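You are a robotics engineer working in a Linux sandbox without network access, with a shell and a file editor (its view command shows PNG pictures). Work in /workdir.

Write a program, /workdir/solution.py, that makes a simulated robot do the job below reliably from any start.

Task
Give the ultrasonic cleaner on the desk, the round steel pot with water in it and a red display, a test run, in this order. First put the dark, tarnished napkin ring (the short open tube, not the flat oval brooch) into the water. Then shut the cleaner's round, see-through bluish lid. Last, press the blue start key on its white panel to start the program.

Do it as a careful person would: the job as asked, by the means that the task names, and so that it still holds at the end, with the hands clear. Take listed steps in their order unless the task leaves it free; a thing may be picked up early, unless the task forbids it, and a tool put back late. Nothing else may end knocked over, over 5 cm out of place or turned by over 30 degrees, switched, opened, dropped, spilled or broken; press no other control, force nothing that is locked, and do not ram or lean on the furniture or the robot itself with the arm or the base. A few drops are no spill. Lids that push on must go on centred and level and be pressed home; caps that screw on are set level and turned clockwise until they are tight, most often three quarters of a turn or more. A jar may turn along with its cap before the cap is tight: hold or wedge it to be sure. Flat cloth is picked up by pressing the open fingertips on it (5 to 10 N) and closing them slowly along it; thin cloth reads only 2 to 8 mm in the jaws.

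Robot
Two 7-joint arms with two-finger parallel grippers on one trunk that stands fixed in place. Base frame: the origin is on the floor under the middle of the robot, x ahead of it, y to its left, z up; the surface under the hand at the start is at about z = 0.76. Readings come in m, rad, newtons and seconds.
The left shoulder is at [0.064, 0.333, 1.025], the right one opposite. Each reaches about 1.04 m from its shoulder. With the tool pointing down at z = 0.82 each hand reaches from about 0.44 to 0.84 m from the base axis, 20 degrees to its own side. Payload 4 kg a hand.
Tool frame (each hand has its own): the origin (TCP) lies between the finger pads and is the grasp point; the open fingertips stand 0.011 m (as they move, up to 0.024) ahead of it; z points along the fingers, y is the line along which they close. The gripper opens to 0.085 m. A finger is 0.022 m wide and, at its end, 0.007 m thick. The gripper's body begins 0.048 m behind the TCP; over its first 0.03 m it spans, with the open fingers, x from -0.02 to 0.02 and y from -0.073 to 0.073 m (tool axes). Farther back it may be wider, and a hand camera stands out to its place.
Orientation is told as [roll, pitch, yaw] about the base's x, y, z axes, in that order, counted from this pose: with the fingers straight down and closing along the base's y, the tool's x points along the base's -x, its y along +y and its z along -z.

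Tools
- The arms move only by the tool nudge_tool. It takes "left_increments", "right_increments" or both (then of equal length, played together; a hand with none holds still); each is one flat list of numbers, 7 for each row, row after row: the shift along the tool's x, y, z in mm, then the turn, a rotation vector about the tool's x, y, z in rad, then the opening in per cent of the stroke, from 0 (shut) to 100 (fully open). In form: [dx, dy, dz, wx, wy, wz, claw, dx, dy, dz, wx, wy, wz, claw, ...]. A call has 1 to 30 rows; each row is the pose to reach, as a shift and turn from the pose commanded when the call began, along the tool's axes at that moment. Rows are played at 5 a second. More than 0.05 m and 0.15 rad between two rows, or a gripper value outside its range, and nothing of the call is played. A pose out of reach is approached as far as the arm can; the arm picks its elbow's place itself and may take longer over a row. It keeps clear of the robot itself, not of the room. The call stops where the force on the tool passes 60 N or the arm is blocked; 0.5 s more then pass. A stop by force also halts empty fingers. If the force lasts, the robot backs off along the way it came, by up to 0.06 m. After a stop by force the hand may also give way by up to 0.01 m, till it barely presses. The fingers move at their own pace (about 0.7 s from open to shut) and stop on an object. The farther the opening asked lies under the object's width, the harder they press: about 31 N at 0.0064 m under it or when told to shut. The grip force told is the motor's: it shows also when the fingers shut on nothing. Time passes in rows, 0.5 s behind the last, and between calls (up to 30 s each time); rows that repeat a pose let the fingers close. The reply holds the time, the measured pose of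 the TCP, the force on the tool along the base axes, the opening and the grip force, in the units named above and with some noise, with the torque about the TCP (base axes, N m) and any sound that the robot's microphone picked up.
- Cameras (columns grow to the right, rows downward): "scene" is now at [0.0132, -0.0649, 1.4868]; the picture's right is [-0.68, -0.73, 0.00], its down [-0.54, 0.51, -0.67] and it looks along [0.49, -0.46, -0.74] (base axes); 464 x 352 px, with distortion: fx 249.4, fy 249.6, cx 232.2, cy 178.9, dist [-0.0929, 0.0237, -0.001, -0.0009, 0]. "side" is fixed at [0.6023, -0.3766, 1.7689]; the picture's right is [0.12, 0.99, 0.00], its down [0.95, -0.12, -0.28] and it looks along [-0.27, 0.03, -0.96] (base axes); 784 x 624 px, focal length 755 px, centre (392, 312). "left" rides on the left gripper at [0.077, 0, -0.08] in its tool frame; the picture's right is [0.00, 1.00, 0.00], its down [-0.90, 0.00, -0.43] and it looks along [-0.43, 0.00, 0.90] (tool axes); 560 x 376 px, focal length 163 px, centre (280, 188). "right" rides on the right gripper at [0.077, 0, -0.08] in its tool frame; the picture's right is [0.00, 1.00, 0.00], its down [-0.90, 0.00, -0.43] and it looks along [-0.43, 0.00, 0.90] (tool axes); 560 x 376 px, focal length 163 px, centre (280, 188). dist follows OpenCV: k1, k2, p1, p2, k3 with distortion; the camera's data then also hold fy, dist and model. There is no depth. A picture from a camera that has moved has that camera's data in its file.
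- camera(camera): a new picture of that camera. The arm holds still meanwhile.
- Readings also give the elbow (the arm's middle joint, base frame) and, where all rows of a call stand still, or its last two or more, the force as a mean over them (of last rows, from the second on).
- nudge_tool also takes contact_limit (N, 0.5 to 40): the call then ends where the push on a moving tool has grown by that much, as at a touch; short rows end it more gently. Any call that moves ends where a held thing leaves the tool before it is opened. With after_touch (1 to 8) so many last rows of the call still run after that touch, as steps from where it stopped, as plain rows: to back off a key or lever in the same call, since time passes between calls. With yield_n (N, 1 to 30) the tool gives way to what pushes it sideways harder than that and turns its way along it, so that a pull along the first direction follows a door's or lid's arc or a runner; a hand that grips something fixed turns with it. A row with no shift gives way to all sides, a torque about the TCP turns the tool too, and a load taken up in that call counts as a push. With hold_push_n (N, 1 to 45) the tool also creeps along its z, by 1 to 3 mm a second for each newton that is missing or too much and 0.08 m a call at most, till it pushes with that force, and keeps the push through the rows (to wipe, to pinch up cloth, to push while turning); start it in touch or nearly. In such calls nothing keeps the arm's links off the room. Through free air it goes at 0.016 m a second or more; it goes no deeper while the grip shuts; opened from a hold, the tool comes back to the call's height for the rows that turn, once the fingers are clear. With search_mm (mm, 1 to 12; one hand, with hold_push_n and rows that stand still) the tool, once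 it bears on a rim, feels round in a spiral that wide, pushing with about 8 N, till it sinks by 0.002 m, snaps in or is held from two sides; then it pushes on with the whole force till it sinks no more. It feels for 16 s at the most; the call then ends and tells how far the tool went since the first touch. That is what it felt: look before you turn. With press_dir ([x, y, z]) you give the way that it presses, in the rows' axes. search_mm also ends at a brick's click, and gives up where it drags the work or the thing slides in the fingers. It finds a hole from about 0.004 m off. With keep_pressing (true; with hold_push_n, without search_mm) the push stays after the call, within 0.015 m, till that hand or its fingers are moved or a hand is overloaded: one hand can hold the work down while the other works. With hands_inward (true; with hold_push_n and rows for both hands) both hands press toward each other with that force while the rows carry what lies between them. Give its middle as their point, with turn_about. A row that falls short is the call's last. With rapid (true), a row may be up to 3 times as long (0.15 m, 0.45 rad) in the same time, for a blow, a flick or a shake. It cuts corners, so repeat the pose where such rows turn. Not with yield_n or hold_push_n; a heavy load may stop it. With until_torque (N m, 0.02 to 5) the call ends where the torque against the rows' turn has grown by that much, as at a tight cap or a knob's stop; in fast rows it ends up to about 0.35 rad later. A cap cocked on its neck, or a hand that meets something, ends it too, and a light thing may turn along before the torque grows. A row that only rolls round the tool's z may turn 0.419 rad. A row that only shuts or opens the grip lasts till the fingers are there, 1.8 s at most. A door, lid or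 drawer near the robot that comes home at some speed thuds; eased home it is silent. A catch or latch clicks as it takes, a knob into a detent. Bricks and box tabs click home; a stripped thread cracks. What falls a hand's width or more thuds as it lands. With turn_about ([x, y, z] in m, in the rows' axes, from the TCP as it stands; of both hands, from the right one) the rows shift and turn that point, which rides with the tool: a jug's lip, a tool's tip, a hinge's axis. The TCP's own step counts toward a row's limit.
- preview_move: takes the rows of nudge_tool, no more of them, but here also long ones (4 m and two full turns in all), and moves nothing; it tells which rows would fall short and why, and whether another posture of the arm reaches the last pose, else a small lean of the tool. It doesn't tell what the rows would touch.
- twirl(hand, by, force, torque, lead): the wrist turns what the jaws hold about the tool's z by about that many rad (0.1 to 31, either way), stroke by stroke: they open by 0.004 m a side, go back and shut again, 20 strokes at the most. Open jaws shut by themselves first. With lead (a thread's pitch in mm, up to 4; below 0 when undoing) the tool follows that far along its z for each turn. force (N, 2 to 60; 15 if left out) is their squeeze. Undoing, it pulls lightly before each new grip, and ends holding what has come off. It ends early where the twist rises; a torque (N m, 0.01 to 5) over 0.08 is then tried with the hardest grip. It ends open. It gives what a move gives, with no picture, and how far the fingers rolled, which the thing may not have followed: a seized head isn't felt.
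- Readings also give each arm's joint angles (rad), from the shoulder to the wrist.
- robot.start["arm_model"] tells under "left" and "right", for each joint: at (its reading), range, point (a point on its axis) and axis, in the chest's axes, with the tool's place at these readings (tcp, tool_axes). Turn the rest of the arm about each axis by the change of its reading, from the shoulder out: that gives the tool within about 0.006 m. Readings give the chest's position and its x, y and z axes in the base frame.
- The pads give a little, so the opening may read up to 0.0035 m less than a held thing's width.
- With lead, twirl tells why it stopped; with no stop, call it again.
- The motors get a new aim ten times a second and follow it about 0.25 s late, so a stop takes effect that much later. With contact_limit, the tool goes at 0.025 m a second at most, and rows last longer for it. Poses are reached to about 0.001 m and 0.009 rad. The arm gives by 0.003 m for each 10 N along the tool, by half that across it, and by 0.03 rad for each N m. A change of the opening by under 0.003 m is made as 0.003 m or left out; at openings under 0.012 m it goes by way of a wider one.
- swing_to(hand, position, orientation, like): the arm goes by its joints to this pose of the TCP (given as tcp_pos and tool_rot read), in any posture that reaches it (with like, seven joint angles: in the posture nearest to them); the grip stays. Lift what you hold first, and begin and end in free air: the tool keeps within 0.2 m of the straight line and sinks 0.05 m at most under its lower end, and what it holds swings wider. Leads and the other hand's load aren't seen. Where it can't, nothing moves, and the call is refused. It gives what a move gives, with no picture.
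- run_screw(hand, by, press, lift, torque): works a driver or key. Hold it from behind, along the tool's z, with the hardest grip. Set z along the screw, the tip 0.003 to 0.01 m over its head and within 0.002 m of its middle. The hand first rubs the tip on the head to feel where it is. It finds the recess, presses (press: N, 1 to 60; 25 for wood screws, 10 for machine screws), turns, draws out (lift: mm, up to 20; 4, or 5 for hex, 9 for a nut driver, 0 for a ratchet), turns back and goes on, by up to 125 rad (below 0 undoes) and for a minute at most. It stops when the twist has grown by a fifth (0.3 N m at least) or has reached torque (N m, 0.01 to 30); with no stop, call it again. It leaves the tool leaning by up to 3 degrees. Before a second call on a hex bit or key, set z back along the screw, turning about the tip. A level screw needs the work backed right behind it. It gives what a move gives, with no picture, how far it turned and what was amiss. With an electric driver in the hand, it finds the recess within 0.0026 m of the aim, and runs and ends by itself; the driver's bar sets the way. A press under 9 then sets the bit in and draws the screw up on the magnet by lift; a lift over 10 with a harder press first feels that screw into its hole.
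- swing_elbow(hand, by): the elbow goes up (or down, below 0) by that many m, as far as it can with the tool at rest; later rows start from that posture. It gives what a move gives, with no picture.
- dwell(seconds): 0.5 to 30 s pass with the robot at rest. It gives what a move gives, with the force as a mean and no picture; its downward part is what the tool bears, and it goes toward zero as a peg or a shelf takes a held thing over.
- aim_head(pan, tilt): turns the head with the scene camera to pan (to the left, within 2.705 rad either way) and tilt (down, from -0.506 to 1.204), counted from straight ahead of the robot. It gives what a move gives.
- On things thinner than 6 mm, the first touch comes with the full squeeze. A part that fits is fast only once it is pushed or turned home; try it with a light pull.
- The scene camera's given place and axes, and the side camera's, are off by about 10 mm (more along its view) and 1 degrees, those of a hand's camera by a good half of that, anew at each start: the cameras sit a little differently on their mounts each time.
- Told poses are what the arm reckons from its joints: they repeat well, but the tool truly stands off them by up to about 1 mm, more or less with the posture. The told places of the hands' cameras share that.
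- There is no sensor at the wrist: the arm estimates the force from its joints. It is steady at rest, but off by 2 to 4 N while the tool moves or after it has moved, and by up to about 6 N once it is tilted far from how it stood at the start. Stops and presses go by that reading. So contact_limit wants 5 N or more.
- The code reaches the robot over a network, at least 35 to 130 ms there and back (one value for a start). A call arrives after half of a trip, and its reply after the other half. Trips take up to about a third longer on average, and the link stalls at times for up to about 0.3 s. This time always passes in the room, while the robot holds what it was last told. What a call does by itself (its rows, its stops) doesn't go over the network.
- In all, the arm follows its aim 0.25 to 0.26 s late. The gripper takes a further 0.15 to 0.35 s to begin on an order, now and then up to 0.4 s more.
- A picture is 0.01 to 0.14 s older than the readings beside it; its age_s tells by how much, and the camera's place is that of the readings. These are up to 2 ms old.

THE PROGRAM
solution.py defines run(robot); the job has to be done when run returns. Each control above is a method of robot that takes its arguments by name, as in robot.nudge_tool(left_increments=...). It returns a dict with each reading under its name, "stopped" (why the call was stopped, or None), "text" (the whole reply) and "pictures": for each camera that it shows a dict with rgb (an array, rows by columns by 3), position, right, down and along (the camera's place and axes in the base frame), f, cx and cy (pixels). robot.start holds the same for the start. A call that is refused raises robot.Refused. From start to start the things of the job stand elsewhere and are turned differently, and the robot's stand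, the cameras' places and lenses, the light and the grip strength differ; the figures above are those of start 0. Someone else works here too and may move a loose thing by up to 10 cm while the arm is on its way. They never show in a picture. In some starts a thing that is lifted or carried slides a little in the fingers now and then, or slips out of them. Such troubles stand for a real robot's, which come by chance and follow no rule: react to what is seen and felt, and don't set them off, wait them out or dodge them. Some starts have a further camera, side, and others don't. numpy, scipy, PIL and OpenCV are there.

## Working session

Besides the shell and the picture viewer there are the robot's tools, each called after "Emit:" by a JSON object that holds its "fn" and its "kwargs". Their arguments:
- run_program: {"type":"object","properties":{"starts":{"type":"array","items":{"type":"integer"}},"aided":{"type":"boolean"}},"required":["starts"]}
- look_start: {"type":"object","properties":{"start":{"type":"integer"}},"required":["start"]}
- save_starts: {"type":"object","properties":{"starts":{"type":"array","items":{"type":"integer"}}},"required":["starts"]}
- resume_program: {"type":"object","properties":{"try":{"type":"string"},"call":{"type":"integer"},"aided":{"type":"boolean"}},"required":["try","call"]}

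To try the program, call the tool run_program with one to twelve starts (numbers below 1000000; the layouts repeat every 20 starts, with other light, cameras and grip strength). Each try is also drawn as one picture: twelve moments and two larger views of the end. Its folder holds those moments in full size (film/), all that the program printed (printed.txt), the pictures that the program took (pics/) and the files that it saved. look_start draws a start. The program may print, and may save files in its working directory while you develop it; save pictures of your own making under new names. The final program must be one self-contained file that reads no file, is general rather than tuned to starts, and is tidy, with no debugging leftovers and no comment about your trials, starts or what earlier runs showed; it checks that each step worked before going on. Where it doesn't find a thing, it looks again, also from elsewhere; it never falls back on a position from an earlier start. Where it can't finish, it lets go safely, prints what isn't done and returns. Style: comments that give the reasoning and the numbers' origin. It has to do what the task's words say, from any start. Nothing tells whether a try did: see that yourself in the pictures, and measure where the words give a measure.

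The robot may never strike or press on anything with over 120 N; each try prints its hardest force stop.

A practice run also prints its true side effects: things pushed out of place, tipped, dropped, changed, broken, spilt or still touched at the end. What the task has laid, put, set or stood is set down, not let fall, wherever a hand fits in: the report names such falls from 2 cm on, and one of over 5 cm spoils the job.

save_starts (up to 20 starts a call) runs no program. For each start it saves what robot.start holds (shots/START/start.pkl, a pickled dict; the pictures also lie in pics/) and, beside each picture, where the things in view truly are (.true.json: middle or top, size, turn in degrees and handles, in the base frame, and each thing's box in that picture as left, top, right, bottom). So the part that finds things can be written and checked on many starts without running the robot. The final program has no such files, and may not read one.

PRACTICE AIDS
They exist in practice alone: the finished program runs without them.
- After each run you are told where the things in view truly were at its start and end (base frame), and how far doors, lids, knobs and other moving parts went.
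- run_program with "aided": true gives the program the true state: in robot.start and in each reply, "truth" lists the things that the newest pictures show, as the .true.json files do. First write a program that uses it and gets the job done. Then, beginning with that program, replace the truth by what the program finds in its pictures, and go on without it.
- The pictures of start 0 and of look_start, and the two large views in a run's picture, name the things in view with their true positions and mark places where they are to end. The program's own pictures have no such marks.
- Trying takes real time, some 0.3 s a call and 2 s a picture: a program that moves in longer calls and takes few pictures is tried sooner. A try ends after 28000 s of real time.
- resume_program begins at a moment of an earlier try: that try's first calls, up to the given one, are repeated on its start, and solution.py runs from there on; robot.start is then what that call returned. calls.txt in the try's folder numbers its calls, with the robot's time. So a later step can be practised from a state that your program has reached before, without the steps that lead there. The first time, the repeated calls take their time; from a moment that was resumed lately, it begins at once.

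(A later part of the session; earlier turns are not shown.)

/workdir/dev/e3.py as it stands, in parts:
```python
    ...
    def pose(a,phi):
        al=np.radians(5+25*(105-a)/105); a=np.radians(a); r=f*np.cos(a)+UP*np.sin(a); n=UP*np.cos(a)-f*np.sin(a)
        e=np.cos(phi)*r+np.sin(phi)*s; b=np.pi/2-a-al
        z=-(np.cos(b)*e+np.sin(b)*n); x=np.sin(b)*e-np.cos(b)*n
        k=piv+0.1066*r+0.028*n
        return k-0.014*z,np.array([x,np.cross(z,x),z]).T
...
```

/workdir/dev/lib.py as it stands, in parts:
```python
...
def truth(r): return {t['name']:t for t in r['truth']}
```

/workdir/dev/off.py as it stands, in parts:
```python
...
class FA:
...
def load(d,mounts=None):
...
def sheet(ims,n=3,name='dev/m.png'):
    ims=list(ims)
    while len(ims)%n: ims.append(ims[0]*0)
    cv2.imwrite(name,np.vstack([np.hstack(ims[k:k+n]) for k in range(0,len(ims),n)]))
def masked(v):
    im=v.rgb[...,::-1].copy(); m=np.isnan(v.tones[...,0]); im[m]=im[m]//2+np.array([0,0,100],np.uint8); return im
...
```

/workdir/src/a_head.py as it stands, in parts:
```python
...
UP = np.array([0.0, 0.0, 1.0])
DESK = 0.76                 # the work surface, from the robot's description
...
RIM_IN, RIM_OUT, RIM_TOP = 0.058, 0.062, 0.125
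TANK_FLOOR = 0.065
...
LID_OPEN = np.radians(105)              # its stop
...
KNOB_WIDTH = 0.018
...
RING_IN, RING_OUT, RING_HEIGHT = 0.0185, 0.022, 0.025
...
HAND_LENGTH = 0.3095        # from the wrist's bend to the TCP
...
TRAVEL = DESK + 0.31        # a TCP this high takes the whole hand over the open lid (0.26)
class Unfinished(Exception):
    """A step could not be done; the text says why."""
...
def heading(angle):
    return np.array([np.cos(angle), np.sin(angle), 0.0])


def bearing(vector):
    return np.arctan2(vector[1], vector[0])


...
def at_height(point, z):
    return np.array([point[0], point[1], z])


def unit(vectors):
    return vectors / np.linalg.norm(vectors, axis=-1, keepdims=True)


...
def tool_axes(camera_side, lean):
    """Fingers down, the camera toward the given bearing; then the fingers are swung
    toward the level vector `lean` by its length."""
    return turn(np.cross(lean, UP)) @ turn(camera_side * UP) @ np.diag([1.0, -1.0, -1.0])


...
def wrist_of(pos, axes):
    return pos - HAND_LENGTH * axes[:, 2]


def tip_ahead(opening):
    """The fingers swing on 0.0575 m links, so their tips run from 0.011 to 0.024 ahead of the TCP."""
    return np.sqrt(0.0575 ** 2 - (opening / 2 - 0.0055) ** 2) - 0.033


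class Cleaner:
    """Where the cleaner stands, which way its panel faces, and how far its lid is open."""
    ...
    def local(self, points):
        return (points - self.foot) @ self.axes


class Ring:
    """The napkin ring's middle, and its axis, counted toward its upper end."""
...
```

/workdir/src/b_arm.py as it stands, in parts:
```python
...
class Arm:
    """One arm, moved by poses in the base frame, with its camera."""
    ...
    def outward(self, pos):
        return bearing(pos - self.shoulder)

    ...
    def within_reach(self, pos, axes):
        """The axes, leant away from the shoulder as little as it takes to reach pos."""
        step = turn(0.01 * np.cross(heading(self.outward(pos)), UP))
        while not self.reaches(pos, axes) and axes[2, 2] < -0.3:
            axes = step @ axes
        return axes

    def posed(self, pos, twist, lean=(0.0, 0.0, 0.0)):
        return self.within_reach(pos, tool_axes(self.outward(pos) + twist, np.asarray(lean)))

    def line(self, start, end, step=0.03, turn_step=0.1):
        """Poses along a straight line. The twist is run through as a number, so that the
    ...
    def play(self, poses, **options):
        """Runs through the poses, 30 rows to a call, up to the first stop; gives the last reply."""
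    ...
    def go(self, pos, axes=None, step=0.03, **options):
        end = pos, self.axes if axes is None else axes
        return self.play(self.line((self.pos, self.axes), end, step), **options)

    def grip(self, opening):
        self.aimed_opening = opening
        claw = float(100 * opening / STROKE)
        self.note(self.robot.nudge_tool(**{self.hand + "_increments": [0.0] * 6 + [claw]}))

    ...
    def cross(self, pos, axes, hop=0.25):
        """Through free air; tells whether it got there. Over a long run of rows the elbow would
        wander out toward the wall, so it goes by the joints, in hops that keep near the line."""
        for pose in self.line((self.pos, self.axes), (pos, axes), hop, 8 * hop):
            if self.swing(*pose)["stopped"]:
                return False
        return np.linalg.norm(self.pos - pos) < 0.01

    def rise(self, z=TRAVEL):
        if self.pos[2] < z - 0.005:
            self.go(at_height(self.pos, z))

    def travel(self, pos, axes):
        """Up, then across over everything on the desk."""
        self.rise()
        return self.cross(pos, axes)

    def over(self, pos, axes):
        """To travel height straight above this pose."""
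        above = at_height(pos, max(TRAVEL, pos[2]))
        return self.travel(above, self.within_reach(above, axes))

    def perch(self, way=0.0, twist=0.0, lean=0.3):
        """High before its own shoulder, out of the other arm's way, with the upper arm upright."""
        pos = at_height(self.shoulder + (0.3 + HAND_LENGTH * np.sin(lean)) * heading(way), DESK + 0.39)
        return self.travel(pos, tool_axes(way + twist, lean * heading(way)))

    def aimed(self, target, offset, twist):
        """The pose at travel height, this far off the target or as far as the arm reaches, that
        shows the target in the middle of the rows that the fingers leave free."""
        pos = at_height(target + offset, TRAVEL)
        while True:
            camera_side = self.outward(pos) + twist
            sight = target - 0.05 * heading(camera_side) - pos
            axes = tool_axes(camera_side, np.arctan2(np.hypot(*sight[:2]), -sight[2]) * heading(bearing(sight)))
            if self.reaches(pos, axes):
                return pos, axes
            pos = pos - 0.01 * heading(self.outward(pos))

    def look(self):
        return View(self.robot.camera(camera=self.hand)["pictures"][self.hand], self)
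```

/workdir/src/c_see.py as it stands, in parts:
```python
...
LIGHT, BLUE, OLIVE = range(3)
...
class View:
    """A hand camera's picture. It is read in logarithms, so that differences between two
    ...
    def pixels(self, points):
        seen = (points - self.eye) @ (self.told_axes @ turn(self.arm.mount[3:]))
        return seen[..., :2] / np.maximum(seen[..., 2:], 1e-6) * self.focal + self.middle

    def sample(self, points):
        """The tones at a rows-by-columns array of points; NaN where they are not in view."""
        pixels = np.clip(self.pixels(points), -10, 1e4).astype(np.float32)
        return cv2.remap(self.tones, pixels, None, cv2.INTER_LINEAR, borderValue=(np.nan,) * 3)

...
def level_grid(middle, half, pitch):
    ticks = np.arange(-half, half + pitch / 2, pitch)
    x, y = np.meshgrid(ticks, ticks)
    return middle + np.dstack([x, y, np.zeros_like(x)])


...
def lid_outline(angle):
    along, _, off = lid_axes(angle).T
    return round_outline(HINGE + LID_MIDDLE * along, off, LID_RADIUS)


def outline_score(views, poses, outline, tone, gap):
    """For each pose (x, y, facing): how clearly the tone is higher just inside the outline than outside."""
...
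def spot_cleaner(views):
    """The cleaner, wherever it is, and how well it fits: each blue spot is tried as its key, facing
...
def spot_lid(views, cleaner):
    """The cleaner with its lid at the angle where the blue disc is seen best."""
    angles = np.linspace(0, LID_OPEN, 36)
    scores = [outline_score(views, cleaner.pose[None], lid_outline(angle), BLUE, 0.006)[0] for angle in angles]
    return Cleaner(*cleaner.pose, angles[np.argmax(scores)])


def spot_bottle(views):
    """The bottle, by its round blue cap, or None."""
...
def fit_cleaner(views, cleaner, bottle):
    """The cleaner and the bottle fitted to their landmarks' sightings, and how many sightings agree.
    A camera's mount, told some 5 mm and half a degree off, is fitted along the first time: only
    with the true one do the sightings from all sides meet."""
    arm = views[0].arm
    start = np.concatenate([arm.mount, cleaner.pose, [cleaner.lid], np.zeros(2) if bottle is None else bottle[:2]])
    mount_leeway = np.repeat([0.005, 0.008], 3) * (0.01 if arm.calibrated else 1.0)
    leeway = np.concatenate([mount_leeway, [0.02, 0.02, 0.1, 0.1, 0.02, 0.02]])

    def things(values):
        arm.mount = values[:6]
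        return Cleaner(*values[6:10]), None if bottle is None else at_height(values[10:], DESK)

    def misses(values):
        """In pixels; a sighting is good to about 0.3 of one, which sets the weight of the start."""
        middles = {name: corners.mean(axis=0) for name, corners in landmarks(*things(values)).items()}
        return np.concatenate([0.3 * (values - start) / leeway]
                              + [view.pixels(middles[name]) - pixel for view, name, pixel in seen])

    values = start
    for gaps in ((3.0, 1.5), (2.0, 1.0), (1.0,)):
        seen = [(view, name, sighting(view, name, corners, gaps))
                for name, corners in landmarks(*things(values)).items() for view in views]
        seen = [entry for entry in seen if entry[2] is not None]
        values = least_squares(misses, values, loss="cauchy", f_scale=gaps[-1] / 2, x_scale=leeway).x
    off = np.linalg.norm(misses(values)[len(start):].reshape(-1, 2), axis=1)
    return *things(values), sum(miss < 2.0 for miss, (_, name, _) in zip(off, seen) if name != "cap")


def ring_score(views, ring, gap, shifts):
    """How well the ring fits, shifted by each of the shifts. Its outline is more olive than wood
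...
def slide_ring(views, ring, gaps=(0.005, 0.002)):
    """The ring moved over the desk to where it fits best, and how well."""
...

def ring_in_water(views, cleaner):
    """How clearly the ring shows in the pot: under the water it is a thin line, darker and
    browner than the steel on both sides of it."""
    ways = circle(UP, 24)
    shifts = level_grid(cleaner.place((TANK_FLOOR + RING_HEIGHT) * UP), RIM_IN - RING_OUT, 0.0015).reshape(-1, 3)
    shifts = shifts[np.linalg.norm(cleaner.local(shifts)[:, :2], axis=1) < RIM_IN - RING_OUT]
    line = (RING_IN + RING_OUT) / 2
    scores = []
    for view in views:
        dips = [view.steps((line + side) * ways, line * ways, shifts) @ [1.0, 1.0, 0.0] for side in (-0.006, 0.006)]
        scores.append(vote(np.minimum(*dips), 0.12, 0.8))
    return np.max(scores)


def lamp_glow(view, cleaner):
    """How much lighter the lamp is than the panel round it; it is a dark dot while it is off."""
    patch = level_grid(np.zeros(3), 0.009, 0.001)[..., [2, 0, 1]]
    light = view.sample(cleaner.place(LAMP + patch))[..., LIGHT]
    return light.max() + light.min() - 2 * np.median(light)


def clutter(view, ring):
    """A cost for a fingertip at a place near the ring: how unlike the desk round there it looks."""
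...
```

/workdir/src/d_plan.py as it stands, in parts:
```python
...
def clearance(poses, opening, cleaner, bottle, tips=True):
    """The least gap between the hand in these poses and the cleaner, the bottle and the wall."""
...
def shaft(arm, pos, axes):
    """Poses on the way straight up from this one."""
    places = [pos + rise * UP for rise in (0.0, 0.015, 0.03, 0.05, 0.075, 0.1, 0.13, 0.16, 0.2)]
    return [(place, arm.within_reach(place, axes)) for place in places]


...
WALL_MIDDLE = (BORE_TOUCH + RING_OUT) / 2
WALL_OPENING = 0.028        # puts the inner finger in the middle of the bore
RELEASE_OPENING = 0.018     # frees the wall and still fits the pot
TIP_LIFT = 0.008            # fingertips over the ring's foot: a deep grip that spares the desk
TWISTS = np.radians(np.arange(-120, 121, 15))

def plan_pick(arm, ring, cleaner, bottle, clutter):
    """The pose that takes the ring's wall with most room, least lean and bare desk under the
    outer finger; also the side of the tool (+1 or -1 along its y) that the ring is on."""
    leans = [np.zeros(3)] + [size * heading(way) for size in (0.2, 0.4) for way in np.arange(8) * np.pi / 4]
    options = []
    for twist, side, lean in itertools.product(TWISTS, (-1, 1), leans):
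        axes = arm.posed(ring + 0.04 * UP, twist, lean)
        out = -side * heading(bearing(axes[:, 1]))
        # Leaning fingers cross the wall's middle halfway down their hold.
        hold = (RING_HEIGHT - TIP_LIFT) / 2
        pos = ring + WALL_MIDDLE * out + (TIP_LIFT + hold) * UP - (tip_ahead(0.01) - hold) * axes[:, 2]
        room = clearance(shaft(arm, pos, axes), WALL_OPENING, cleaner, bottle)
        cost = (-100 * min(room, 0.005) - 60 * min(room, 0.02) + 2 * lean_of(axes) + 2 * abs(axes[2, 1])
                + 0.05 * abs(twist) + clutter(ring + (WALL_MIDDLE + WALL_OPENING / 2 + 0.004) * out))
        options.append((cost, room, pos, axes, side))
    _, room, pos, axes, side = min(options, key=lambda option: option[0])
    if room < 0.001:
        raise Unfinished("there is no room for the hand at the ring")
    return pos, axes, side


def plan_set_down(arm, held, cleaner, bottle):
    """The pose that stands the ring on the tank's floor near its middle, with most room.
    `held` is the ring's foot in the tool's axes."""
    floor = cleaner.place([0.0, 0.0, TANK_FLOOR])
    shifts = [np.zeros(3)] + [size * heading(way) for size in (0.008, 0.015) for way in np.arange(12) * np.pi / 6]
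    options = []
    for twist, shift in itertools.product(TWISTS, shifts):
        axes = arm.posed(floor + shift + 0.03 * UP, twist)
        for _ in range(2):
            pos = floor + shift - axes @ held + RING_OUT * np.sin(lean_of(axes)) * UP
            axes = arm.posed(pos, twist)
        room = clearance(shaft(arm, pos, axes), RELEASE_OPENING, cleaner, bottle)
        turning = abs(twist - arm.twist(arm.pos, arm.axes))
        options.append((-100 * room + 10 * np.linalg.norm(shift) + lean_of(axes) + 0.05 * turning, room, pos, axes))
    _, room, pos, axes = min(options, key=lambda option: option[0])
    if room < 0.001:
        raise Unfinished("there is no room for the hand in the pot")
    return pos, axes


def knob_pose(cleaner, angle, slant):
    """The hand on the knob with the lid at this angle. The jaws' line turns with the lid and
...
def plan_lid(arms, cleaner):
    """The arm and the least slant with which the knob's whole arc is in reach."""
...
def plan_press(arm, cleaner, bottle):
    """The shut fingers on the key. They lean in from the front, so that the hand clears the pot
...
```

```bash
cd /workdir && python3 - <<'E'
s=open('src/c_see.py').read()
s=s.replace('''    """The cleaner with its lid at the angle where the blue disc is seen best."""
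    angles = np.linspace(0, LID_OPEN, 36)
    scores = [outline_score(views, cleaner.pose[None], lid_outline(angle), BLUE, 0.006)[0] for angle in angles]
    return Cleaner(*cleaner.pose, angles[np.argmax(scores)])''','''    """The cleaner with its lid at the angle where the blue disc is seen best. That tells the angle
    to about 6 degrees, so the two stops stand for the angles next to them."""
    angles = np.radians([0, *range(12, 94, 3), np.degrees(LID_OPEN)])
    scores = [outline_score(views, cleaner.pose[None], lid_outline(angle), BLUE, 0.006)[0] for angle in angles]
    return Cleaner(*cleaner.pose, angles[np.argmax(scores)])''')
s=s.replace("cleaner.pose, [cleaner.lid], np.zeros(2)","cleaner.pose, np.zeros(2)").replace("[0.02, 0.02, 0.1, 0.1, 0.02, 0.02]","[0.02, 0.02, 0.1, 0.02, 0.02]")
s=s.replace("Cleaner(*values[6:10]), None if bottle is None else at_height(values[10:], DESK)","Cleaner(*values[6:9], cleaner.lid), None if bottle is None else at_height(values[9:], DESK)")
s=s.replace('''def ring_in_water(''','''def spot_rings(view, middle, half, axes):
    """The best place for a ring on the desk, with one of these axes, in each tile round the middle."""
    shifts = level_grid(np.zeros(3), 0.04, 0.004).reshape(-1, 3)
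    found = []
    for tile, axis in itertools.product(level_grid(middle, half, 0.08).reshape(-1, 3), axes):
        ring = Ring(at_height(tile, DESK + (RING_HEIGHT / 2 if axis[2] > 0.5 else RING_OUT)), axis)
        if np.isfinite(view.sample(ring.middle + shifts[None])).any():
            scores = ring_score([view], ring, 0.005, shifts)
            found.append((Ring(ring.middle + shifts[scores.argmax()], axis), scores.max()))
    return sorted(found, key=lambda entry: -entry[1])


def ring_in_water(''')
open('src/c_see.py','w').write(s)

s=open('src/b_arm.py').read()
i=s.index('    def perch('); j=s.index('    def aimed(')
s=s[:i]+'''    def perch(self, way, twist=0.0, lean=0.15):
        """High up with the upper arm upright, `way` outward from straight ahead of its shoulder."""
        ahead = heading(self.sign * way)
        pos = at_height(self.shoulder + (0.3 + HAND_LENGTH * np.sin(lean)) * ahead, DESK + 0.39)
        return self.travel(pos, tool_axes(twist, lean * ahead))

'''+s[j:]
open('src/b_arm.py','w').write(s)

s=open('src/d_plan.py').read()
i=s.index('def plan_pick('); j=s.index('def plan_set_down(')
s=s[:i]+'''def plan_pick(arm, ring, cleaner, bottle, clutter):
    """The pose that takes the ring's wall with most room, most nearly along its axis, and with
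    bare desk under the outer finger; None if there is no room."""
    tilt = -np.arccos(min(ring.axis[2], 1.0)) * heading(bearing(ring.axis))
    leans = [tilt] + [tilt + size * heading(way) for size in (0.2, 0.4) for way in np.arange(8) * np.pi / 4]
    hold = (RING_HEIGHT - TIP_LIFT) / 2     # leaning fingers cross the wall's middle halfway down their hold
    options = []
    for twist, lean in itertools.product(TWISTS, leans):
        axes = arm.posed(ring.middle + 0.03 * UP, twist, lean)
        skew, askew = np.arccos(min(-axes[:, 2] @ ring.axis, 1.0)), axes[:, 1] @ ring.axis
        for side in (-1, 1):
            out = side * unit(axes[:, 1] - askew * ring.axis)
            pos = ring.foot + WALL_MIDDLE * out + (TIP_LIFT + hold) * ring.axis - (tip_ahead(0.01) - hold) * axes[:, 2]
            room = clearance(shaft(arm, pos, axes), WALL_OPENING, cleaner, bottle)
            cost = (-100 * min(room, 0.005) - 60 * min(room, 0.02) + 2 * skew + 2 * abs(askew) + 0.05 * abs(twist)
                    + clutter(ring.foot + (WALL_MIDDLE + WALL_OPENING / 2 + 0.004) * out))
            if room > 0.001:
                options.append((cost, pos, axes))
    return min(options, key=lambda option: option[0])[1:] if options else None


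'''+s[j:]
open('src/d_plan.py','w').write(s)
E
cat > src/e_job.py <<'E'


# ---------------------------------------------------------------- the job

INWARD, OUTWARD = -0.35, 0.7    # perches: the middle is free of the room, the flank of the other arm
STILL = np.zeros(3)


class Job:
    def __init__(self, robot):
        self.arms = [Arm(robot, hand) for hand in ("left", "right")]
        self.arm = None             # the one at work; the other is parked
        self.cleaner = self.bottle = None

    # ------------------------------------------------------------ looking

    def find_cleaner(self):
        """From above the robot's middle, near and far, and then to either side."""
        views = []
        for twist in (0.0, 1.4, -1.4):
            for lean in (0.15, 0.6):
                for arm in sorted(self.arms, key=lambda one: one.sign * one.pos[1]):
                    arm.perch(INWARD, twist, lean)
                    views.append(arm.look())
            self.cleaner, fit = spot_cleaner(views)
            if fit > 0.3:
                return
        raise Unfinished("the cleaner was not found")

    def park(self, arm):
        """On the perch that is farther from the wall."""
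        arm.perch(max((INWARD, OUTWARD), key=lambda way: heading(arm.sign * way) @ self.cleaner.front))

    def use(self, arm):
        if arm is not self.arm:
            self.arm, self.idle = arm, next(one for one in self.arms if one is not arm)
            self.park(self.idle)
        if not arm.calibrated:
            self.locate()

    def look_at(self, target, way=None, twist=0.0, away=0.22):
        """A picture from above, or from `way` off the cleaner's front. It is taken from less far off
        where the wrist would come near its own shoulder, the wall or the other hand."""
        offset = STILL if way is None else away * heading(self.cleaner.pose[2] + way)
        other = np.array([self.idle.pos, wrist_of(self.idle.pos, self.idle.axes)])
        for share in np.linspace(1, 0, 11):
            pos, axes = self.arm.aimed(target, share * offset, twist)
            wrist = wrist_of(pos, axes)
            if (np.linalg.norm((wrist - self.arm.shoulder)[:2]) > 0.25 and self.cleaner.local(wrist)[0] > -0.02
                    and np.linalg.norm(other[:, None, :2] - [pos[:2], wrist[:2]], axis=-1).min() > 0.27):
                break
        self.arm.travel(pos, axes)
        return self.arm.look()

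    def locate(self):
        """Brings the cleaner, its lid and the bottle up to date. A camera's mount shows only
        when the hand is turned about all its axes, so the first time takes more pictures."""
        sides = [(None, 0.0), (0.8, 0.7), (-0.8, -0.5), (-1.6, -1.4), (0.0, 1.4), (1.6, -0.7)]
        for attempt in range(3):
            target = self.cleaner.place([0.05, 0.0, 0.08])
            views = [self.look_at(target, *side) for side in (sides[:3] if self.arm.calibrated and not attempt else sides)]
            cleaner, fit = spot_cleaner(views)
            if fit < 0.25:
                continue
            self.cleaner, self.bottle, agreeing = fit_cleaner(views, spot_lid(views, cleaner), spot_bottle(views))
            if agreeing >= 1.5 * len(views):
                self.arm.calibrated = True
                return views
        raise Unfinished("the cleaner could not be made out closely")

    def study_ring(self, guess):
        views = [self.look_at(guess.middle, way, 0.0, 0.12) for way in (0.9, -0.9)]
        ring, fit = slide_ring(views, guess)
        return ring, fit

    def find_ring(self, near):
        places = [] if near is None else [near]
        places += [self.cleaner.place([front, side, 0.0]) for front, side in ((0.2, -0.05), (0.05, -0.2), (0.35, -0.2), (0.35, 0.1), (0.0, 0.15))]
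        for place in places:
            view = self.look_at(place)
            for guess, fit in spot_rings(view, place, 0.32, [UP])[:2]:
                if fit > 0.45:
                    ring, fit = self.study_ring(guess)
                    print('ring', ring.middle, fit)
                    if fit > 0.5:
                        return ring, view
        raise Unfinished("the napkin ring was not found")

    # ------------------------------------------------------------ the ring

    def holds_wall(self):
        """The 0.0035 m wall reads 0.006 to 0.009 between flat pads, as it is curved; empty jaws read 0."""
        return 0.003 < self.arm.opening < 0.013

    def pick(self, ring, view):
        """Gives the ring's foot in the tool's axes, or None if it is not in the hand."""
        arm = self.arm
        plan = plan_pick(arm, ring, self.cleaner, self.bottle, clutter(view, ring))
        if plan is None:
            raise Unfinished("there is no room for the hand at the ring")
        pos, axes = plan
        arm.grip(WALL_OPENING)
        if not arm.over(pos, axes) or not arm.cross(pos + 0.09 * UP, axes):
            return None
        # A last look from close by: it may have been moved meanwhile.
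        seen, fit = slide_ring([arm.look()], ring)
        print('hover', seen.middle - ring.middle, fit)
        if fit < 0.45 or np.linalg.norm(seen.middle - ring.middle) > 0.006:
            return None
        pos = pos + seen.middle - ring.middle
        arm.go(pos + 0.035 * ring.axis, axes, step=0.02)
        arm.go(pos, axes, step=0.005, contact_limit=7)
        short = np.linalg.norm(arm.pos - pos)
        if short < 0.008:       # more would leave less than half of the hold
            arm.grip(0.0)
        held = (seen.foot - arm.pos) @ arm.axes
        print('grip', short, arm.opening, held)
        if short < 0.008 and self.holds_wall():
            arm.go(arm.pos + 0.02 * ring.axis, step=0.01)
            return held
        arm.grip(WALL_OPENING)
        arm.go(arm.pos + 0.035 * ring.axis, step=0.01)
        return None

    def carry(self, pos, axes):
        """To above this pose, with the ring a few centimetres over the rim and the bottle, or over the lid if that is in the way."""
        arm = self.arm
        for z in (DESK + RIM_TOP + 0.065, TRAVEL):
            start, end = (at_height(arm.pos, z), arm.axes), (at_height(pos, z), arm.within_reach(at_height(pos, z), axes))
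            if clearance(arm.line(start, end), 0.01, self.cleaner, self.bottle) > 0.02:
                break
        arm.rise(z)
        return self.holds_wall() and arm.cross(*end, hop=0.12) and self.holds_wall()

    def set_down(self, held):
        """Stands the ring on the tank's floor; it is let go only once that floor has been felt."""
        arm = self.arm
        for _ in range(3):
            pos, axes = plan_set_down(arm, held, self.cleaner, self.bottle)
            if self.carry(pos, axes):
                seen, _, agreeing = fit_cleaner([arm.look()], self.cleaner, None)
                print('pot', agreeing, seen.foot - self.cleaner.foot)
                if agreeing and np.linalg.norm(seen.foot - self.cleaner.foot) < 0.008:
                    if not arm.go(pos + 0.02 * UP, axes, step=0.005, contact_limit=7)["stopped"]:
                        arm.go(pos - 0.012 * UP, axes, step=0.002, contact_limit=5)
                    print('touch', arm.pos - pos, arm.opening)
                    if abs(arm.pos[2] - pos[2] - 0.003) < 0.013:
                        arm.grip(RELEASE_OPENING)
                        arm.go(arm.pos + 0.04 * UP, step=0.01)
                        return
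            if not self.holds_wall():
                return
            self.locate()
        raise Unfinished("the ring could not be lowered into the pot")

    def in_water(self):
        floor = self.cleaner.place(TANK_FLOOR * UP)
        return any(ring_in_water([self.look_at(floor, way, twist, 0.08)], self.cleaner) > 0.4
                   for way, twist in ((None, 0.0), (0.8, 0.7), (-0.8, -0.7)))

    def put_ring_in_water(self):
        near = None
        for _ in range(10):
            ring, view = self.find_ring(near)
            near = ring.middle
            # The arm with the shorter longest reach; reaching across the other's side counts extra.
            arm = min(self.arms, key=lambda one: max(np.linalg.norm((place - one.shoulder)[:2]) for place in (near, self.cleaner.foot))
                      + 0.5 * max(0.0, -one.sign * near[1] - 0.05))
            if arm is not self.arm:
                self.use(arm)
                continue
            held = self.pick(ring, view)
            if held is not None:
                self.set_down(held)
                if self.in_water():
                    return
        raise Unfinished("the ring could not be brought into the water")

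    # ------------------------------------------------------------ the lid and the key

    def shut_lid(self):
        """Left to itself the lid would fall from halfway, so it is led all the way by its knob."""
        for attempt in range(4):
            arm, slant = plan_lid(self.arms, self.cleaner)
            self.use(arm)
            self.locate()
            if self.cleaner.lid == 0:
                return
            pos, axes = knob_pose(self.cleaner, self.cleaner.lid, slant)
            before = pos - 0.06 * axes[:, 2]
            arm.grip(0.04)
            if not arm.over(before, axes) or arm.go(before, axes)["stopped"]:
                continue
            if not arm.go(pos, axes, step=0.005, contact_limit=7)["stopped"]:
                arm.grip(KNOB_WIDTH - 0.002)
                print('knob', arm.opening)
                # 4 degrees a row, then a tenth of that, so that it comes home without a thud.
                angles = np.radians([*np.arange(np.degrees(self.cleaner.lid) - 3, 8, -4), *np.arange(7, -0.5, -0.4)])
                arm.play([knob_pose(self.cleaner, angle, slant) for angle in angles])
                arm.grip(0.04)
            arm.go(arm.pos - 0.05 * arm.axes[:, 2])
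        raise Unfinished("the lid could not be shut")

    def press_start(self):
        """A second press would stop the program again, so a harder one follows only while the lamp is dark."""
        arm = self.arm
        for force in (8, 14, 24, 40):
            pos, axes = plan_press(arm, self.cleaner, self.bottle)
            above = pos + 0.012 * UP
            arm.grip(0.0)
            if arm.over(pos, axes) and arm.cross(pos + 0.05 * UP, axes) and not arm.go(above, axes, step=0.005, contact_limit=7)["stopped"]:
                if lamp_glow(arm.look(), self.cleaner) > -0.2:
                    return
                reply = arm.go(pos - 0.008 * UP - force * 0.0004 * UP, axes, step=0.002, contact_limit=force)
                print('press', arm.pos - pos, 'click' in reply['text'])
                arm.go(above, axes)
                if lamp_glow(arm.look(), self.cleaner) > -0.2:
                    return
            self.locate()
        raise Unfinished("the program did not start")


def run(robot):
    job = Job(robot)
    try:
        job.find_cleaner()
        job.use(plan_lid(job.arms, job.cleaner)[0])
        job.put_ring_in_water()
        job.shut_lid()
        job.press_start()
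    except Unfinished as trouble:
        print("Not done:", trouble)
    if job.arm:
        job.park(job.arm)
E
cat > dev/spy.py <<'E'


# ---- dev only
import pickle
np.set_printoptions(precision=4,suppress=True,linewidth=200)
SHOTS=[]; TRUTH={}
import inspect
def TAGS(): return '/'.join(f.function for f in inspect.stack(0)[::-1] if f.function in Job.__dict__ or f.function.startswith('x_'))
_vi=View.__init__
def _init(s,pic,arm):
    SHOTS.append(dict(pic=pic,hand=arm.hand,tag=TAGS(),truth=dict(TRUTH),pos=arm.pos,axes=arm.axes,opening=arm.opening,mount=arm.mount.copy(),calibrated=arm.calibrated)); _vi(s,pic,arm)
View.__init__=_init
class Spy:
    def __init__(s,r): s.r=r; s.start=r.start; s.Refused=r.Refused; s.up(r.start)
    def up(s,r):
        for t in r.get('truth') or []: TRUTH[t['name']]=t
        return r
    def __getattr__(s,n):
        def f(**k):
            try: r=s.up(getattr(s.r,n)(**k))
            except s.Refused as e: print('   [%s] REFUSED'%TAGS(),n,str(e)[:100]); raise
            x=[l for l in r['text'].split('\n') if l.startswith('heard')]
            st=r.get('stopped') or ''
            if (st and 'as much as was asked' not in st) or x: print('   [%s]'%TAGS(),st[:90],x)
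            return r
        return f
_run=run
def run(robot):
    try: _run(Spy(robot))
    finally: pickle.dump(SHOTS,open('shots.pkl','wb'))
E
cat > dev/mk.sh <<'E'
#!/bin/sh
cd /workdir; cat src/a_head.py src/b_arm.py src/c_see.py src/d_plan.py src/e_job.py "$@" > solution.py; python3 -m py_compile solution.py && rm -rf __pycache__
E
chmod +x dev/mk.sh; dev/mk.sh dev/spy.py
```

```text
(no output)
```

Emit:
{"fn": "run_program", "kwargs": {"starts": [9,12,14], "aided": true}}

```text
start 9: the program ran to its end; ended at 186 s after 96 calls; force stops 0; side effects: none; picture: runs/010_start9/film.png
truly, at the start (base frame, m): napkin ring middle [0.507, -0.224, 0.773], turned 78.0 degrees; ultrasonic bath top [0.46, -0.474, 0.825], turned 180.0 degrees; ultrasonic cleaner lid middle [0.46, -0.559, 0.954], turned to 105.0 degrees (shut 0.0, open 105.0); ultrasonic cleaner start key middle [0.428, -0.396, 0.823], slid to -0.0 (shut 0.0, open 0.003); silver cleaner cap middle [0.315, -0.394, 0.881], turned 180.0 degrees; ultrasonic cleaner middle [0.46, -0.458, 0.823], turned 180.0 degrees; ultrasonic cleaner plug middle [0.46, -0.662, 0.827], turned -180.0 degrees; silver cleaner bottle middle [0.315, -0.394, 0.823], turned 180.0 degrees; ultrasonic cleaner cord middle [0.454, -0.599, 0.769]; brooch middle [0.4, -0.274, 0.767], turned 90.0 degrees; cell charger plug middle [0.72, -0.662, 0.827], turned -180.0 degrees; cell charger middle [0.72, -0.489, 0.774], turned 180.0 degrees; rechargeable cell middle [0.693, -0.314, 0.77], turned 180.0 degrees; cell charger cord middle [0.726, -0.612, 0.769]
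truly, at the end (base frame, m): napkin ring middle [0.469, -0.487, 0.838], turned 92.0 degrees; ultrasonic bath top [0.461, -0.474, 0.825], turned -179.0 degrees; ultrasonic cleaner lid middle [0.461, -0.472, 0.89], turned to -0.0 degrees (shut 0.0, open 105.0); ultrasonic cleaner start key middle [0.428, -0.396, 0.823], slid to -0.0 (shut 0.0, open 0.003); silver cleaner cap middle [0.315, -0.394, 0.881], turned 180.0 degrees; brooch middle [0.4, -0.274, 0.767], turned 90.0 degrees; silver cleaner bottle middle [0.315, -0.394, 0.823], turned 180.0 degrees; ultrasonic cleaner middle [0.461, -0.458, 0.823], turned -179.0 degrees
truly, parts that move: ultrasonic cleaner lid turns from 0 (shut) to 105 (open) degrees: 105 at the start, -0 to 105 on the way, -0 at the end; ultrasonic cleaner start key slides from 0 (shut) to 3 (open) mm: -0 at the start, -0 to 2.2 on the way, -0 at the end; desk right side top drawer slides from 0 (shut) to 449 (open) mm: 0 at the start, 0 to 0 on the way, 0 at the end; telephone key erase slides from 0 (shut) to 3 (open) mm: -0 at the start, -0 to -0 on the way, -0 at the end; telephone key nine slides from 0 (shut) to 3 (open) mm: -0 at the start, -0 to -0 on the way, -0 at the end
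ring [ 0.5085 -0.2238  0.7725] 0.5972906519275413
hover [-0.0002 -0.0035  0.    ] 0.6796044629091028
grip 0.00032248973547764707 0.0065 [0.0005 0.0184 0.0325]
pot 2 [ 0.0005 -0.0018  0.    ]
touch [ 0.0006  0.0003 -0.    ] 0.0065
knob 0.0175
   [press_start] stopped in row 12 (right hand): the force on the tool changed by as much as was asked; the ['heard: click']
press [ 0.      0.0002 -0.0024] True

start 12: the program ran to its end; ended at 236 s after 116 calls; force stops 0; side effects: none; picture: runs/010_start12/film.png
truly, at the start (base frame, m): napkin ring middle [0.797, 0.088, 0.773], turned 13.0 degrees; ultrasonic bath top [0.731, -0.01, 0.825], turned -135.0 degrees; ultrasonic cleaner lid middle [0.791, -0.07, 0.954], turned to 105.0 degrees (shut 0.0, open 105.0); ultrasonic cleaner start key middle [0.653, 0.023, 0.823], slid to -0.0 (shut 0.0, open 0.003); silver cleaner cap middle [0.572, -0.056, 0.881], turned -135.0 degrees; brooch middle [0.547, 0.089, 0.767], turned 135.0 degrees; silver cleaner bottle middle [0.572, -0.056, 0.823], turned -135.0 degrees
truly, at the end (base frame, m): napkin ring middle [0.731, -0.009, 0.838], turned -46.0 degrees; ultrasonic bath top [0.732, -0.01, 0.825], turned -135.0 degrees; ultrasonic cleaner lid middle [0.73, -0.009, 0.89], turned to -0.0 degrees (shut 0.0, open 105.0); ultrasonic cleaner start key middle [0.654, 0.022, 0.823], slid to -0.0 (shut 0.0, open 0.003); silver cleaner cap middle [0.572, -0.056, 0.881], turned -135.0 degrees; silver cleaner bottle middle [0.572, -0.056, 0.823], turned -135.0 degrees
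truly, parts that move: ultrasonic cleaner lid turns from 0 (shut) to 105 (open) degrees: 105 at the start, 0 to 105 on the way, -0 at the end; ultrasonic cleaner start key slides from 0 (shut) to 3 (open) mm: -0 at the start, -0 to 1.8 on the way, -0 at the end; telephone key erase slides from 0 (shut) to 3 (open) mm: -0 at the start, -0 to -0 on the way, -0 at the end; telephone key six slides from 0 (shut) to 3 (open) mm: -0 at the start, -0 to -0 on the way, -0 at the end; telephone key three slides from 0 (shut) to 3 (open) mm: -0 at the start, -0 to -0 on the way, -0 at the end; telephone key two slides from 0 (shut) to 3 (open) mm: -0 at the start, -0 to -0 on the way, -0 at the end; telephone key nine slides from 0 (shut) to 3 (open) mm: -0 at the start, -0 to -0 on the way, -0 at the end; desk right side top drawer slides from 0 (shut) to 449 (open) mm: 0 at the start, 0 to 0 on the way, 0 at the end
ring [0.7989 0.088  0.7725] 0.6378843233853504
ring [0.7981 0.0883 0.7725] 0.5670743177689932
hover [-0.0012 -0.0005  0.    ] 0.7715671682438513
grip 0.00038903984668908206 0.0088 [-0.0042  0.0176  0.0322]
pot 2 [-0.0011 -0.0017  0.    ]
touch [0.0003 0.0003 0.0074] 0.0065
knob 0.0176
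   [press_start] stopped in row 12 (right hand): the force on the tool changed by as much as was asked; the ['heard: click']
press [ 0.0006  0.0007 -0.0025] True

start 14: the program ran to its end; ended at 237 s after 117 calls; force stops 0; side effects: none; picture: runs/010_start14/film.png
truly, at the start (base frame, m): napkin ring middle [0.549, 0.151, 0.773], turned -91.0 degrees; ultrasonic bath top [0.767, -0.045, 0.825], turned -135.0 degrees; ultrasonic cleaner lid middle [0.827, -0.105, 0.954], turned to 105.0 degrees (shut 0.0, open 105.0); ultrasonic cleaner start key middle [0.689, -0.013, 0.823], slid to -0.0 (shut 0.0, open 0.003); silver cleaner cap middle [0.607, -0.091, 0.881], turned -135.0 degrees
truly, at the end (base frame, m): napkin ring middle [0.78, -0.046, 0.838], turned -75.0 degrees; ultrasonic bath top [0.766, -0.045, 0.825], turned -135.0 degrees; ultrasonic cleaner lid middle [0.765, -0.044, 0.89], turned to -0.0 degrees (shut 0.0, open 105.0); ultrasonic cleaner start key middle [0.689, -0.013, 0.823], slid to -0.0 (shut 0.0, open 0.003); silver cleaner cap middle [0.607, -0.091, 0.881], turned -135.0 degrees; silver cleaner bottle middle [0.607, -0.091, 0.823], turned -135.0 degrees
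truly, parts that move: ultrasonic cleaner lid turns from 0 (shut) to 105 (open) degrees: 105 at the start, -0 to 105 on the way, -0 at the end; ultrasonic cleaner start key slides from 0 (shut) to 3 (open) mm: -0 at the start, -0 to 1.5 on the way, -0 at the end; telephone key erase slides from 0 (shut) to 3 (open) mm: -0 at the start, -0 to -0 on the way, -0 at the end; telephone key nine slides from 0 (shut) to 3 (open) mm: -0 at the start, -0 to -0 on the way, -0 at the end; telephone key six slides from 0 (shut) to 3 (open) mm: -0 at the start, -0 to -0 on the way, -0 at the end; telephone key three slides from 0 (shut) to 3 (open) mm: -0 at the start, -0 to -0 on the way, -0 at the end; desk right side top drawer slides from 0 (shut) to 449 (open) mm: 0 at the start, 0 to 0 on the way, 0 at the end
ring [0.55   0.1512 0.7725] 0.5638792954942354
ring [0.5492 0.1517 0.7725] 0.6394537636758955
hover [-0.0017  0.0017  0.    ] 0.7270203265308511
grip 0.0007334236272562815 0.0072 [-0.0001 -0.0178  0.0331]
pot 1 [0.0001 0.0052 0.    ]
touch [-0.0002 -0.0002 -0.0051] 0.0068
knob 0.0176
   [shut_lid]  ['heard: thud']
   [press_start] stopped in row 12 (right hand): the force on the tool changed by as much as was asked; the ['heard: click']
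press [-0.0003  0.0008 -0.0013] True
```

```bash
cd /workdir && cat > dev/x1.py <<'E'

def true_ring():
    t=TRUTH['napkin ring']; return t
def x_views(job,tag):
    job.look_at(np.array(TRUTH['napkin ring']['centre'])); c=np.array(TRUTH['napkin ring']['centre'])
    job.look_at(c,0.9,0,0.12); job.look_at(c,-0.9,0,0.12)
    print(tag,TRUTH['napkin ring'],'loc',job.cleaner.local(np.array(TRUTH['napkin ring']['centre'])))
def _run(robot):
    job=Job(robot); job.find_cleaner(); job.use(job.arms[1]); arm=job.arm; rs=np.random.RandomState(int(abs(TRUTH['napkin ring']['centre'][0])*1000))
    for k in range(7):
        t=TRUTH['napkin ring']
        if 30<t['tilt']<150: break
        ring=Ring(at_height(t['centre'],DESK+0.0125),UP); held=job.pick(ring,job.look_at(ring.middle))
        if held is None: x_views(job,'miss'); continue
        p=job.cleaner.place([0.2+rs.uniform(-.03,.05),-0.07+rs.uniform(-.03,.03),0.19]); arm.rise(0.95)
        lean=(0.0,0.1,0.3,0.2,0.9,1.0,1.0)[k]; 
        ax=arm.posed(p,0.0,lean*heading(arm.outward(p)))
        if lean>0.5: p[2]=DESK+0.07
        arm.cross(at_height(p,0.95),ax,0.12); arm.go(p,ax); arm.grip(0.03); arm.go(arm.pos-0.04*arm.axes[:,2]); robot.dwell(seconds=2)
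        x_views(job,'drop %.1f'%lean)
E
dev/mk.sh dev/spy.py dev/x1.py
```

```text
(no output)
```

Emit:
{"fn": "run_program", "kwargs": {"starts": [10,14,19], "aided": true}}

```text
start 10: the program ran to its end; ended at 138 s after 80 calls; force stops 0; side effects: napkin ring was dropped, not set down; napkin ring was let fall 13 cm into its place; picture: runs/011_start10/film.png
truly, at the start (base frame, m): napkin ring middle [0.528, -0.095, 0.773], turned -89.0 degrees; ultrasonic bath top [0.46, -0.474, 0.825], turned 180.0 degrees; ultrasonic cleaner lid middle [0.46, -0.559, 0.954], turned to 105.0 degrees (shut 0.0, open 105.0); ultrasonic cleaner start key middle [0.428, -0.396, 0.823], slid to -0.0 (shut 0.0, open 0.003); silver cleaner cap middle [0.315, -0.394, 0.881], turned 180.0 degrees; silver cleaner bottle middle [0.315, -0.394, 0.823], turned 180.0 degrees; brooch middle [0.4, -0.274, 0.767], turned 90.0 degrees; ultrasonic cleaner middle [0.46, -0.458, 0.823], turned 180.0 degrees
truly, at the end (base frame, m): napkin ring middle [0.653, -0.614, 0.781], turned 108.0 degrees; ultrasonic bath top [0.46, -0.474, 0.825], turned 180.0 degrees; ultrasonic cleaner lid middle [0.46, -0.559, 0.954], turned to 105.0 degrees (shut 0.0, open 105.0); ultrasonic cleaner start key middle [0.428, -0.396, 0.823], slid to -0.0 (shut 0.0, open 0.003); cell charger plug middle [0.72, -0.662, 0.827], turned -180.0 degrees; cell charger middle [0.72, -0.489, 0.774], turned 180.0 degrees; ultrasonic cleaner middle [0.46, -0.458, 0.823], turned 180.0 degrees; cell charger cord middle [0.726, -0.612, 0.769]; ultrasonic cleaner plug middle [0.46, -0.662, 0.827], turned -180.0 degrees; rechargeable cell middle [0.693, -0.314, 0.77], turned 180.0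 degrees; telephone key three middle [0.877, -0.444, 0.803], slid to -0.0 (shut 0.0, open 0.003); ultrasonic cleaner cord middle [0.454, -0.599, 0.769]; telephone key six middle [0.877, -0.41, 0.803], slid to -0.0 (shut 0.0, open 0.003); cell tray middle [0.72, -0.314, 0.764], turned -180.0 degrees; rechargeable cell middle [0.751, -0.314, 0.77], turned 180.0 degrees; telephone key nine middle [0.877, -0.376, 0.803], slid to -0.0 (shut 0.0, open 0.003)
truly, parts that move: ultrasonic cleaner lid turns from 0 (shut) to 105 (open) degrees: 105 at the start, 105 to 105 on the way, 105 at the end; ultrasonic cleaner start key slides from 0 (shut) to 3 (open) mm: -0 at the start, -0 to -0 on the way, -0 at the end; desk right side top drawer slides from 0 (shut) to 449 (open) mm: 0 at the start, 0 to 0 on the way, 0 at the end; telephone key erase slides from 0 (shut) to 3 (open) mm: -0 at the start, -0 to -0 on the way, -0 at the end; telephone key nine slides from 0 (shut) to 3 (open) mm: -0 at the start, -0 to -0 on the way, -0 at the end; telephone key zero slides from 0 (shut) to 3 (open) mm: -0 at the start, -0 to -0 on the way, -0 at the end; telephone key six slides from 0 (shut) to 3 (open) mm: -0 at the start, -0 to -0 on the way, -0 at the end; telephone key three slides from 0 (shut) to 3 (open) mm: -0 at the start, -0 to -0 on the way, -0 at the end
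hover [ 0.0017 -0.0017  0.    ] 0.7822936350360488
grip 0.0007290516148282175 0.0073 [-0.0006 -0.0184  0.0331]
   []  ['heard: thud']
drop 0.0 {'name': 'napkin ring', 'centre': [0.599, -0.457, 0.773], 'size': [0.044, 0.044, 0.025], 'yaw': 128.0, 'tilt': 180, 'foot_top_z': [0.76, 0.785]} loc [ 0.0144 -0.1382  0.013 ]
hover [-0.0002 -0.0018  0.    ] 0.7036525349177423
grip 0.0008193590338337675 0.0073 [-0.0005 -0.0192  0.032 ]
   []  ['heard: thud']
drop 0.1 {'name': 'napkin ring', 'centre': [0.653, -0.614, 0.781], 'size': [0.044, 0.044, 0.025], 'yaw': 108.0, 'tilt': 90, 'foot_top_z': [0.752, 0.809]} loc [-0.1438 -0.1885  0.021 ]

start 14: the program ran to its end; ended at 93 s after 51 calls; force stops 0; side effects: none; picture: runs/011_start14/film.png
truly, at the start (base frame, m): napkin ring middle [0.549, 0.151, 0.773], turned -91.0 degrees; ultrasonic bath top [0.767, -0.045, 0.825], turned -135.0 degrees; ultrasonic cleaner lid middle [0.827, -0.105, 0.954], turned to 105.0 degrees (shut 0.0, open 105.0); ultrasonic cleaner start key middle [0.689, -0.013, 0.823], slid to -0.0 (shut 0.0, open 0.003); silver cleaner cap middle [0.607, -0.091, 0.881], turned -135.0 degrees
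truly, at the end (base frame, m): napkin ring middle [0.901, 0.364, 0.781], turned 68.0 degrees; ultrasonic bath top [0.767, -0.045, 0.825], turned -135.0 degrees; ultrasonic cleaner lid middle [0.827, -0.105, 0.954], turned to 105.0 degrees (shut 0.0, open 105.0); ultrasonic cleaner start key middle [0.689, -0.013, 0.823], slid to -0.0 (shut 0.0, open 0.003); rechargeable cell middle [0.818, 0.232, 0.77], turned -135.0 degrees; cell tray middle [0.837, 0.252, 0.764], turned -135.0 degrees; brooch middle [0.583, 0.054, 0.767], turned 135.0 degrees; rechargeable cell middle [0.863, 0.28, 0.77], turned -132.0 degrees; silver cleaner cap middle [0.607, -0.091, 0.881], turned -135.0 degrees; ultrasonic cleaner middle [0.755, -0.034, 0.823], turned -135.0 degrees; silver cleaner bottle middle [0.607, -0.091, 0.823], turned -135.0 degrees; telephone key erase middle [0.968, 0.343, 0.803], slid to -0.0 (shut 0.0, open 0.003); telephone key nine middle [0.992, 0.319, 0.803], slid to -0.0 (shut 0.0, open 0.003); cell charger middle [0.961, 0.128, 0.774], turned -135.0 degrees
truly, parts that move: ultrasonic cleaner lid turns from 0 (shut) to 105 (open) degrees: 105 at the start, 105 to 105 on the way, 105 at the end; ultrasonic cleaner start key slides from 0 (shut) to 3 (open) mm: -0 at the start, -0 to -0 on the way, -0 at the end; desk right side top drawer slides from 0 (shut) to 449 (open) mm: 0 at the start, 0 to 0 on the way, 0 at the end; telephone key erase slides from 0 (shut) to 3 (open) mm: -0 at the start, -0 to -0 on the way, -0 at the end; telephone key nine slides from 0 (shut) to 3 (open) mm: -0 at the start, -0 to -0 on the way, -0 at the end; telephone key six slides from 0 (shut) to 3 (open) mm: -0 at the start, -0 to -0 on the way, -0 at the end; telephone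 key zero slides from 0 (shut) to 3 (open) mm: -0 at the start, -0 to -0 on the way, -0 at the end
hover [0.0008 0.0003 0.    ] 0.6909471819211909
grip 0.001397921010561578 0.0076 [-0.0001 -0.0183  0.0318]
   []  ['heard: thud']
drop 0.0 {'name': 'napkin ring', 'centre': [0.901, 0.364, 0.781], 'size': [0.044, 0.044, 0.025], 'yaw': 68.0, 'tilt': 90, 'foot_top_z': [0.752, 0.809]} loc [ 0.1932 -0.3847  0.021 ]

start 19: the program ran to its end; ended at 100 s after 51 calls; force stops 0; side effects: napkin ring was dropped, not set down; napkin ring was let fall 14 cm into its place; picture: runs/011_start19/film.png
truly, at the start (base frame, m): napkin ring middle [0.4, 0.098, 0.773], turned -26.0 degrees; ultrasonic bath top [0.696, -0.116, 0.825], turned -135.0 degrees; ultrasonic cleaner lid middle [0.756, -0.176, 0.954], turned to 105.0 degrees (shut 0.0, open 105.0); ultrasonic cleaner start key middle [0.618, -0.083, 0.823], slid to -0.0 (shut 0.0, open 0.003); silver cleaner cap middle [0.537, -0.162, 0.881], turned -135.0 degrees; silver cleaner bottle middle [0.537, -0.162, 0.823], turned -135.0 degrees
truly, at the end (base frame, m): napkin ring middle [0.573, 0.004, 0.781], turned 58.0 degrees; ultrasonic bath top [0.696, -0.116, 0.825], turned -135.0 degrees; ultrasonic cleaner lid middle [0.756, -0.176, 0.954], turned to 105.0 degrees (shut 0.0, open 105.0); ultrasonic cleaner start key middle [0.618, -0.083, 0.823], slid to -0.0 (shut 0.0, open 0.003); silver cleaner cap middle [0.537, -0.162, 0.881], turned -135.0 degrees; brooch middle [0.512, -0.017, 0.767], turned 135.0 degrees; silver cleaner bottle middle [0.537, -0.162, 0.823], turned -135.0 degrees; ultrasonic cleaner middle [0.684, -0.104, 0.823], turned -135.0 degrees; rechargeable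 cell middle [0.747, 0.162, 0.77], turned -135.0 degrees; cell tray middle [0.767, 0.181, 0.764], turned -135.0 degrees; rechargeable cell middle [0.788, 0.203, 0.77], turned -135.0 degrees
truly, parts that move: ultrasonic cleaner lid turns from 0 (shut) to 105 (open) degrees: 105 at the start, 105 to 105 on the way, 105 at the end; ultrasonic cleaner start key slides from 0 (shut) to 3 (open) mm: -0 at the start, -0 to -0 on the way, -0 at the end; desk right side top drawer slides from 0 (shut) to 449 (open) mm: 0 at the start, 0 to 0 on the way, 0 at the end; telephone key erase slides from 0 (shut) to 3 (open) mm: -0 at the start, -0 to -0 on the way, -0 at the end; telephone key nine slides from 0 (shut) to 3 (open) mm: -0 at the start, -0 to -0 on the way, -0 at the end; telephone key six slides from 0 (shut) to 3 (open) mm: -0 at the start, -0 to -0 on the way, -0 at the end; telephone key zero slides from 0 (shut) to 3 (open) mm: -0 at the start, -0 to -0 on the way, -0 at the end
hover [ 0.0005 -0.002   0.    ] 0.7408805877123816
grip 0.0007325969340590662 0.0077 [ 0.0006 -0.0185  0.0329]
   []  ['heard: thud']
drop 0.0 {'name': 'napkin ring', 'centre': [0.573, 0.004, 0.781], 'size': [0.044, 0.044, 0.025], 'yaw': 58.0, 'tilt': 90, 'foot_top_z': [0.752, 0.809]} loc [ 0.1717 -0.0004  0.021 ]
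```

```bash
cd /workdir && cat >> dev/off.py <<'E'
def load2(d):
    S=pickle.load(open(d+'/shots.pkl','rb')); V=[]
    last={}
    for s in S: last[s['hand']]=s['mount']
    arms={h:FA() for h in last}
    for s in S:
        a=arms[s['hand']]; a.mount=last[s['hand']]; a.calibrated=bool(a.mount.any()); a.pos,a.axes,a.opening=s['pos'],s['axes'],s['opening']
        v=View(s['pic'],a); v.rgb=s['pic']['rgb']; v.tag=s['tag']; v.truth=s['truth']; v.hand=s['hand']; v.s=s; V.append(v)
    return V
def crop(v,c,size=0.1,n=150,gamma=0.7):
    p=v.pixels(np.array(c)); s=163/np.linalg.norm(c-v.eye)*size
    im=cv2.warpAffine(v.rgb,np.array([[s/n,0,p[0]-s/2],[0,s/n,p[1]-s/2]]),(n,n),flags=cv2.INTER_CUBIC|cv2.WARP_INVERSE_MAP)[...,::-1].copy()
    return (255*(im/255.)**gamma).astype(np.uint8)
E
cat > dev/t12.py <<'E'
exec(open('dev/off.py').read())
ims=[]
for d in sorted(glob.glob('runs/011*')):
    V=load2(d)
    for v in V[-3:]:
        im=masked(v); im[226:,:150]=crop(v,v.truth['napkin ring']['centre']); ims.append(im)
sheet(ims)
E
python3 dev/t12.py
```

```text
(no output)
```

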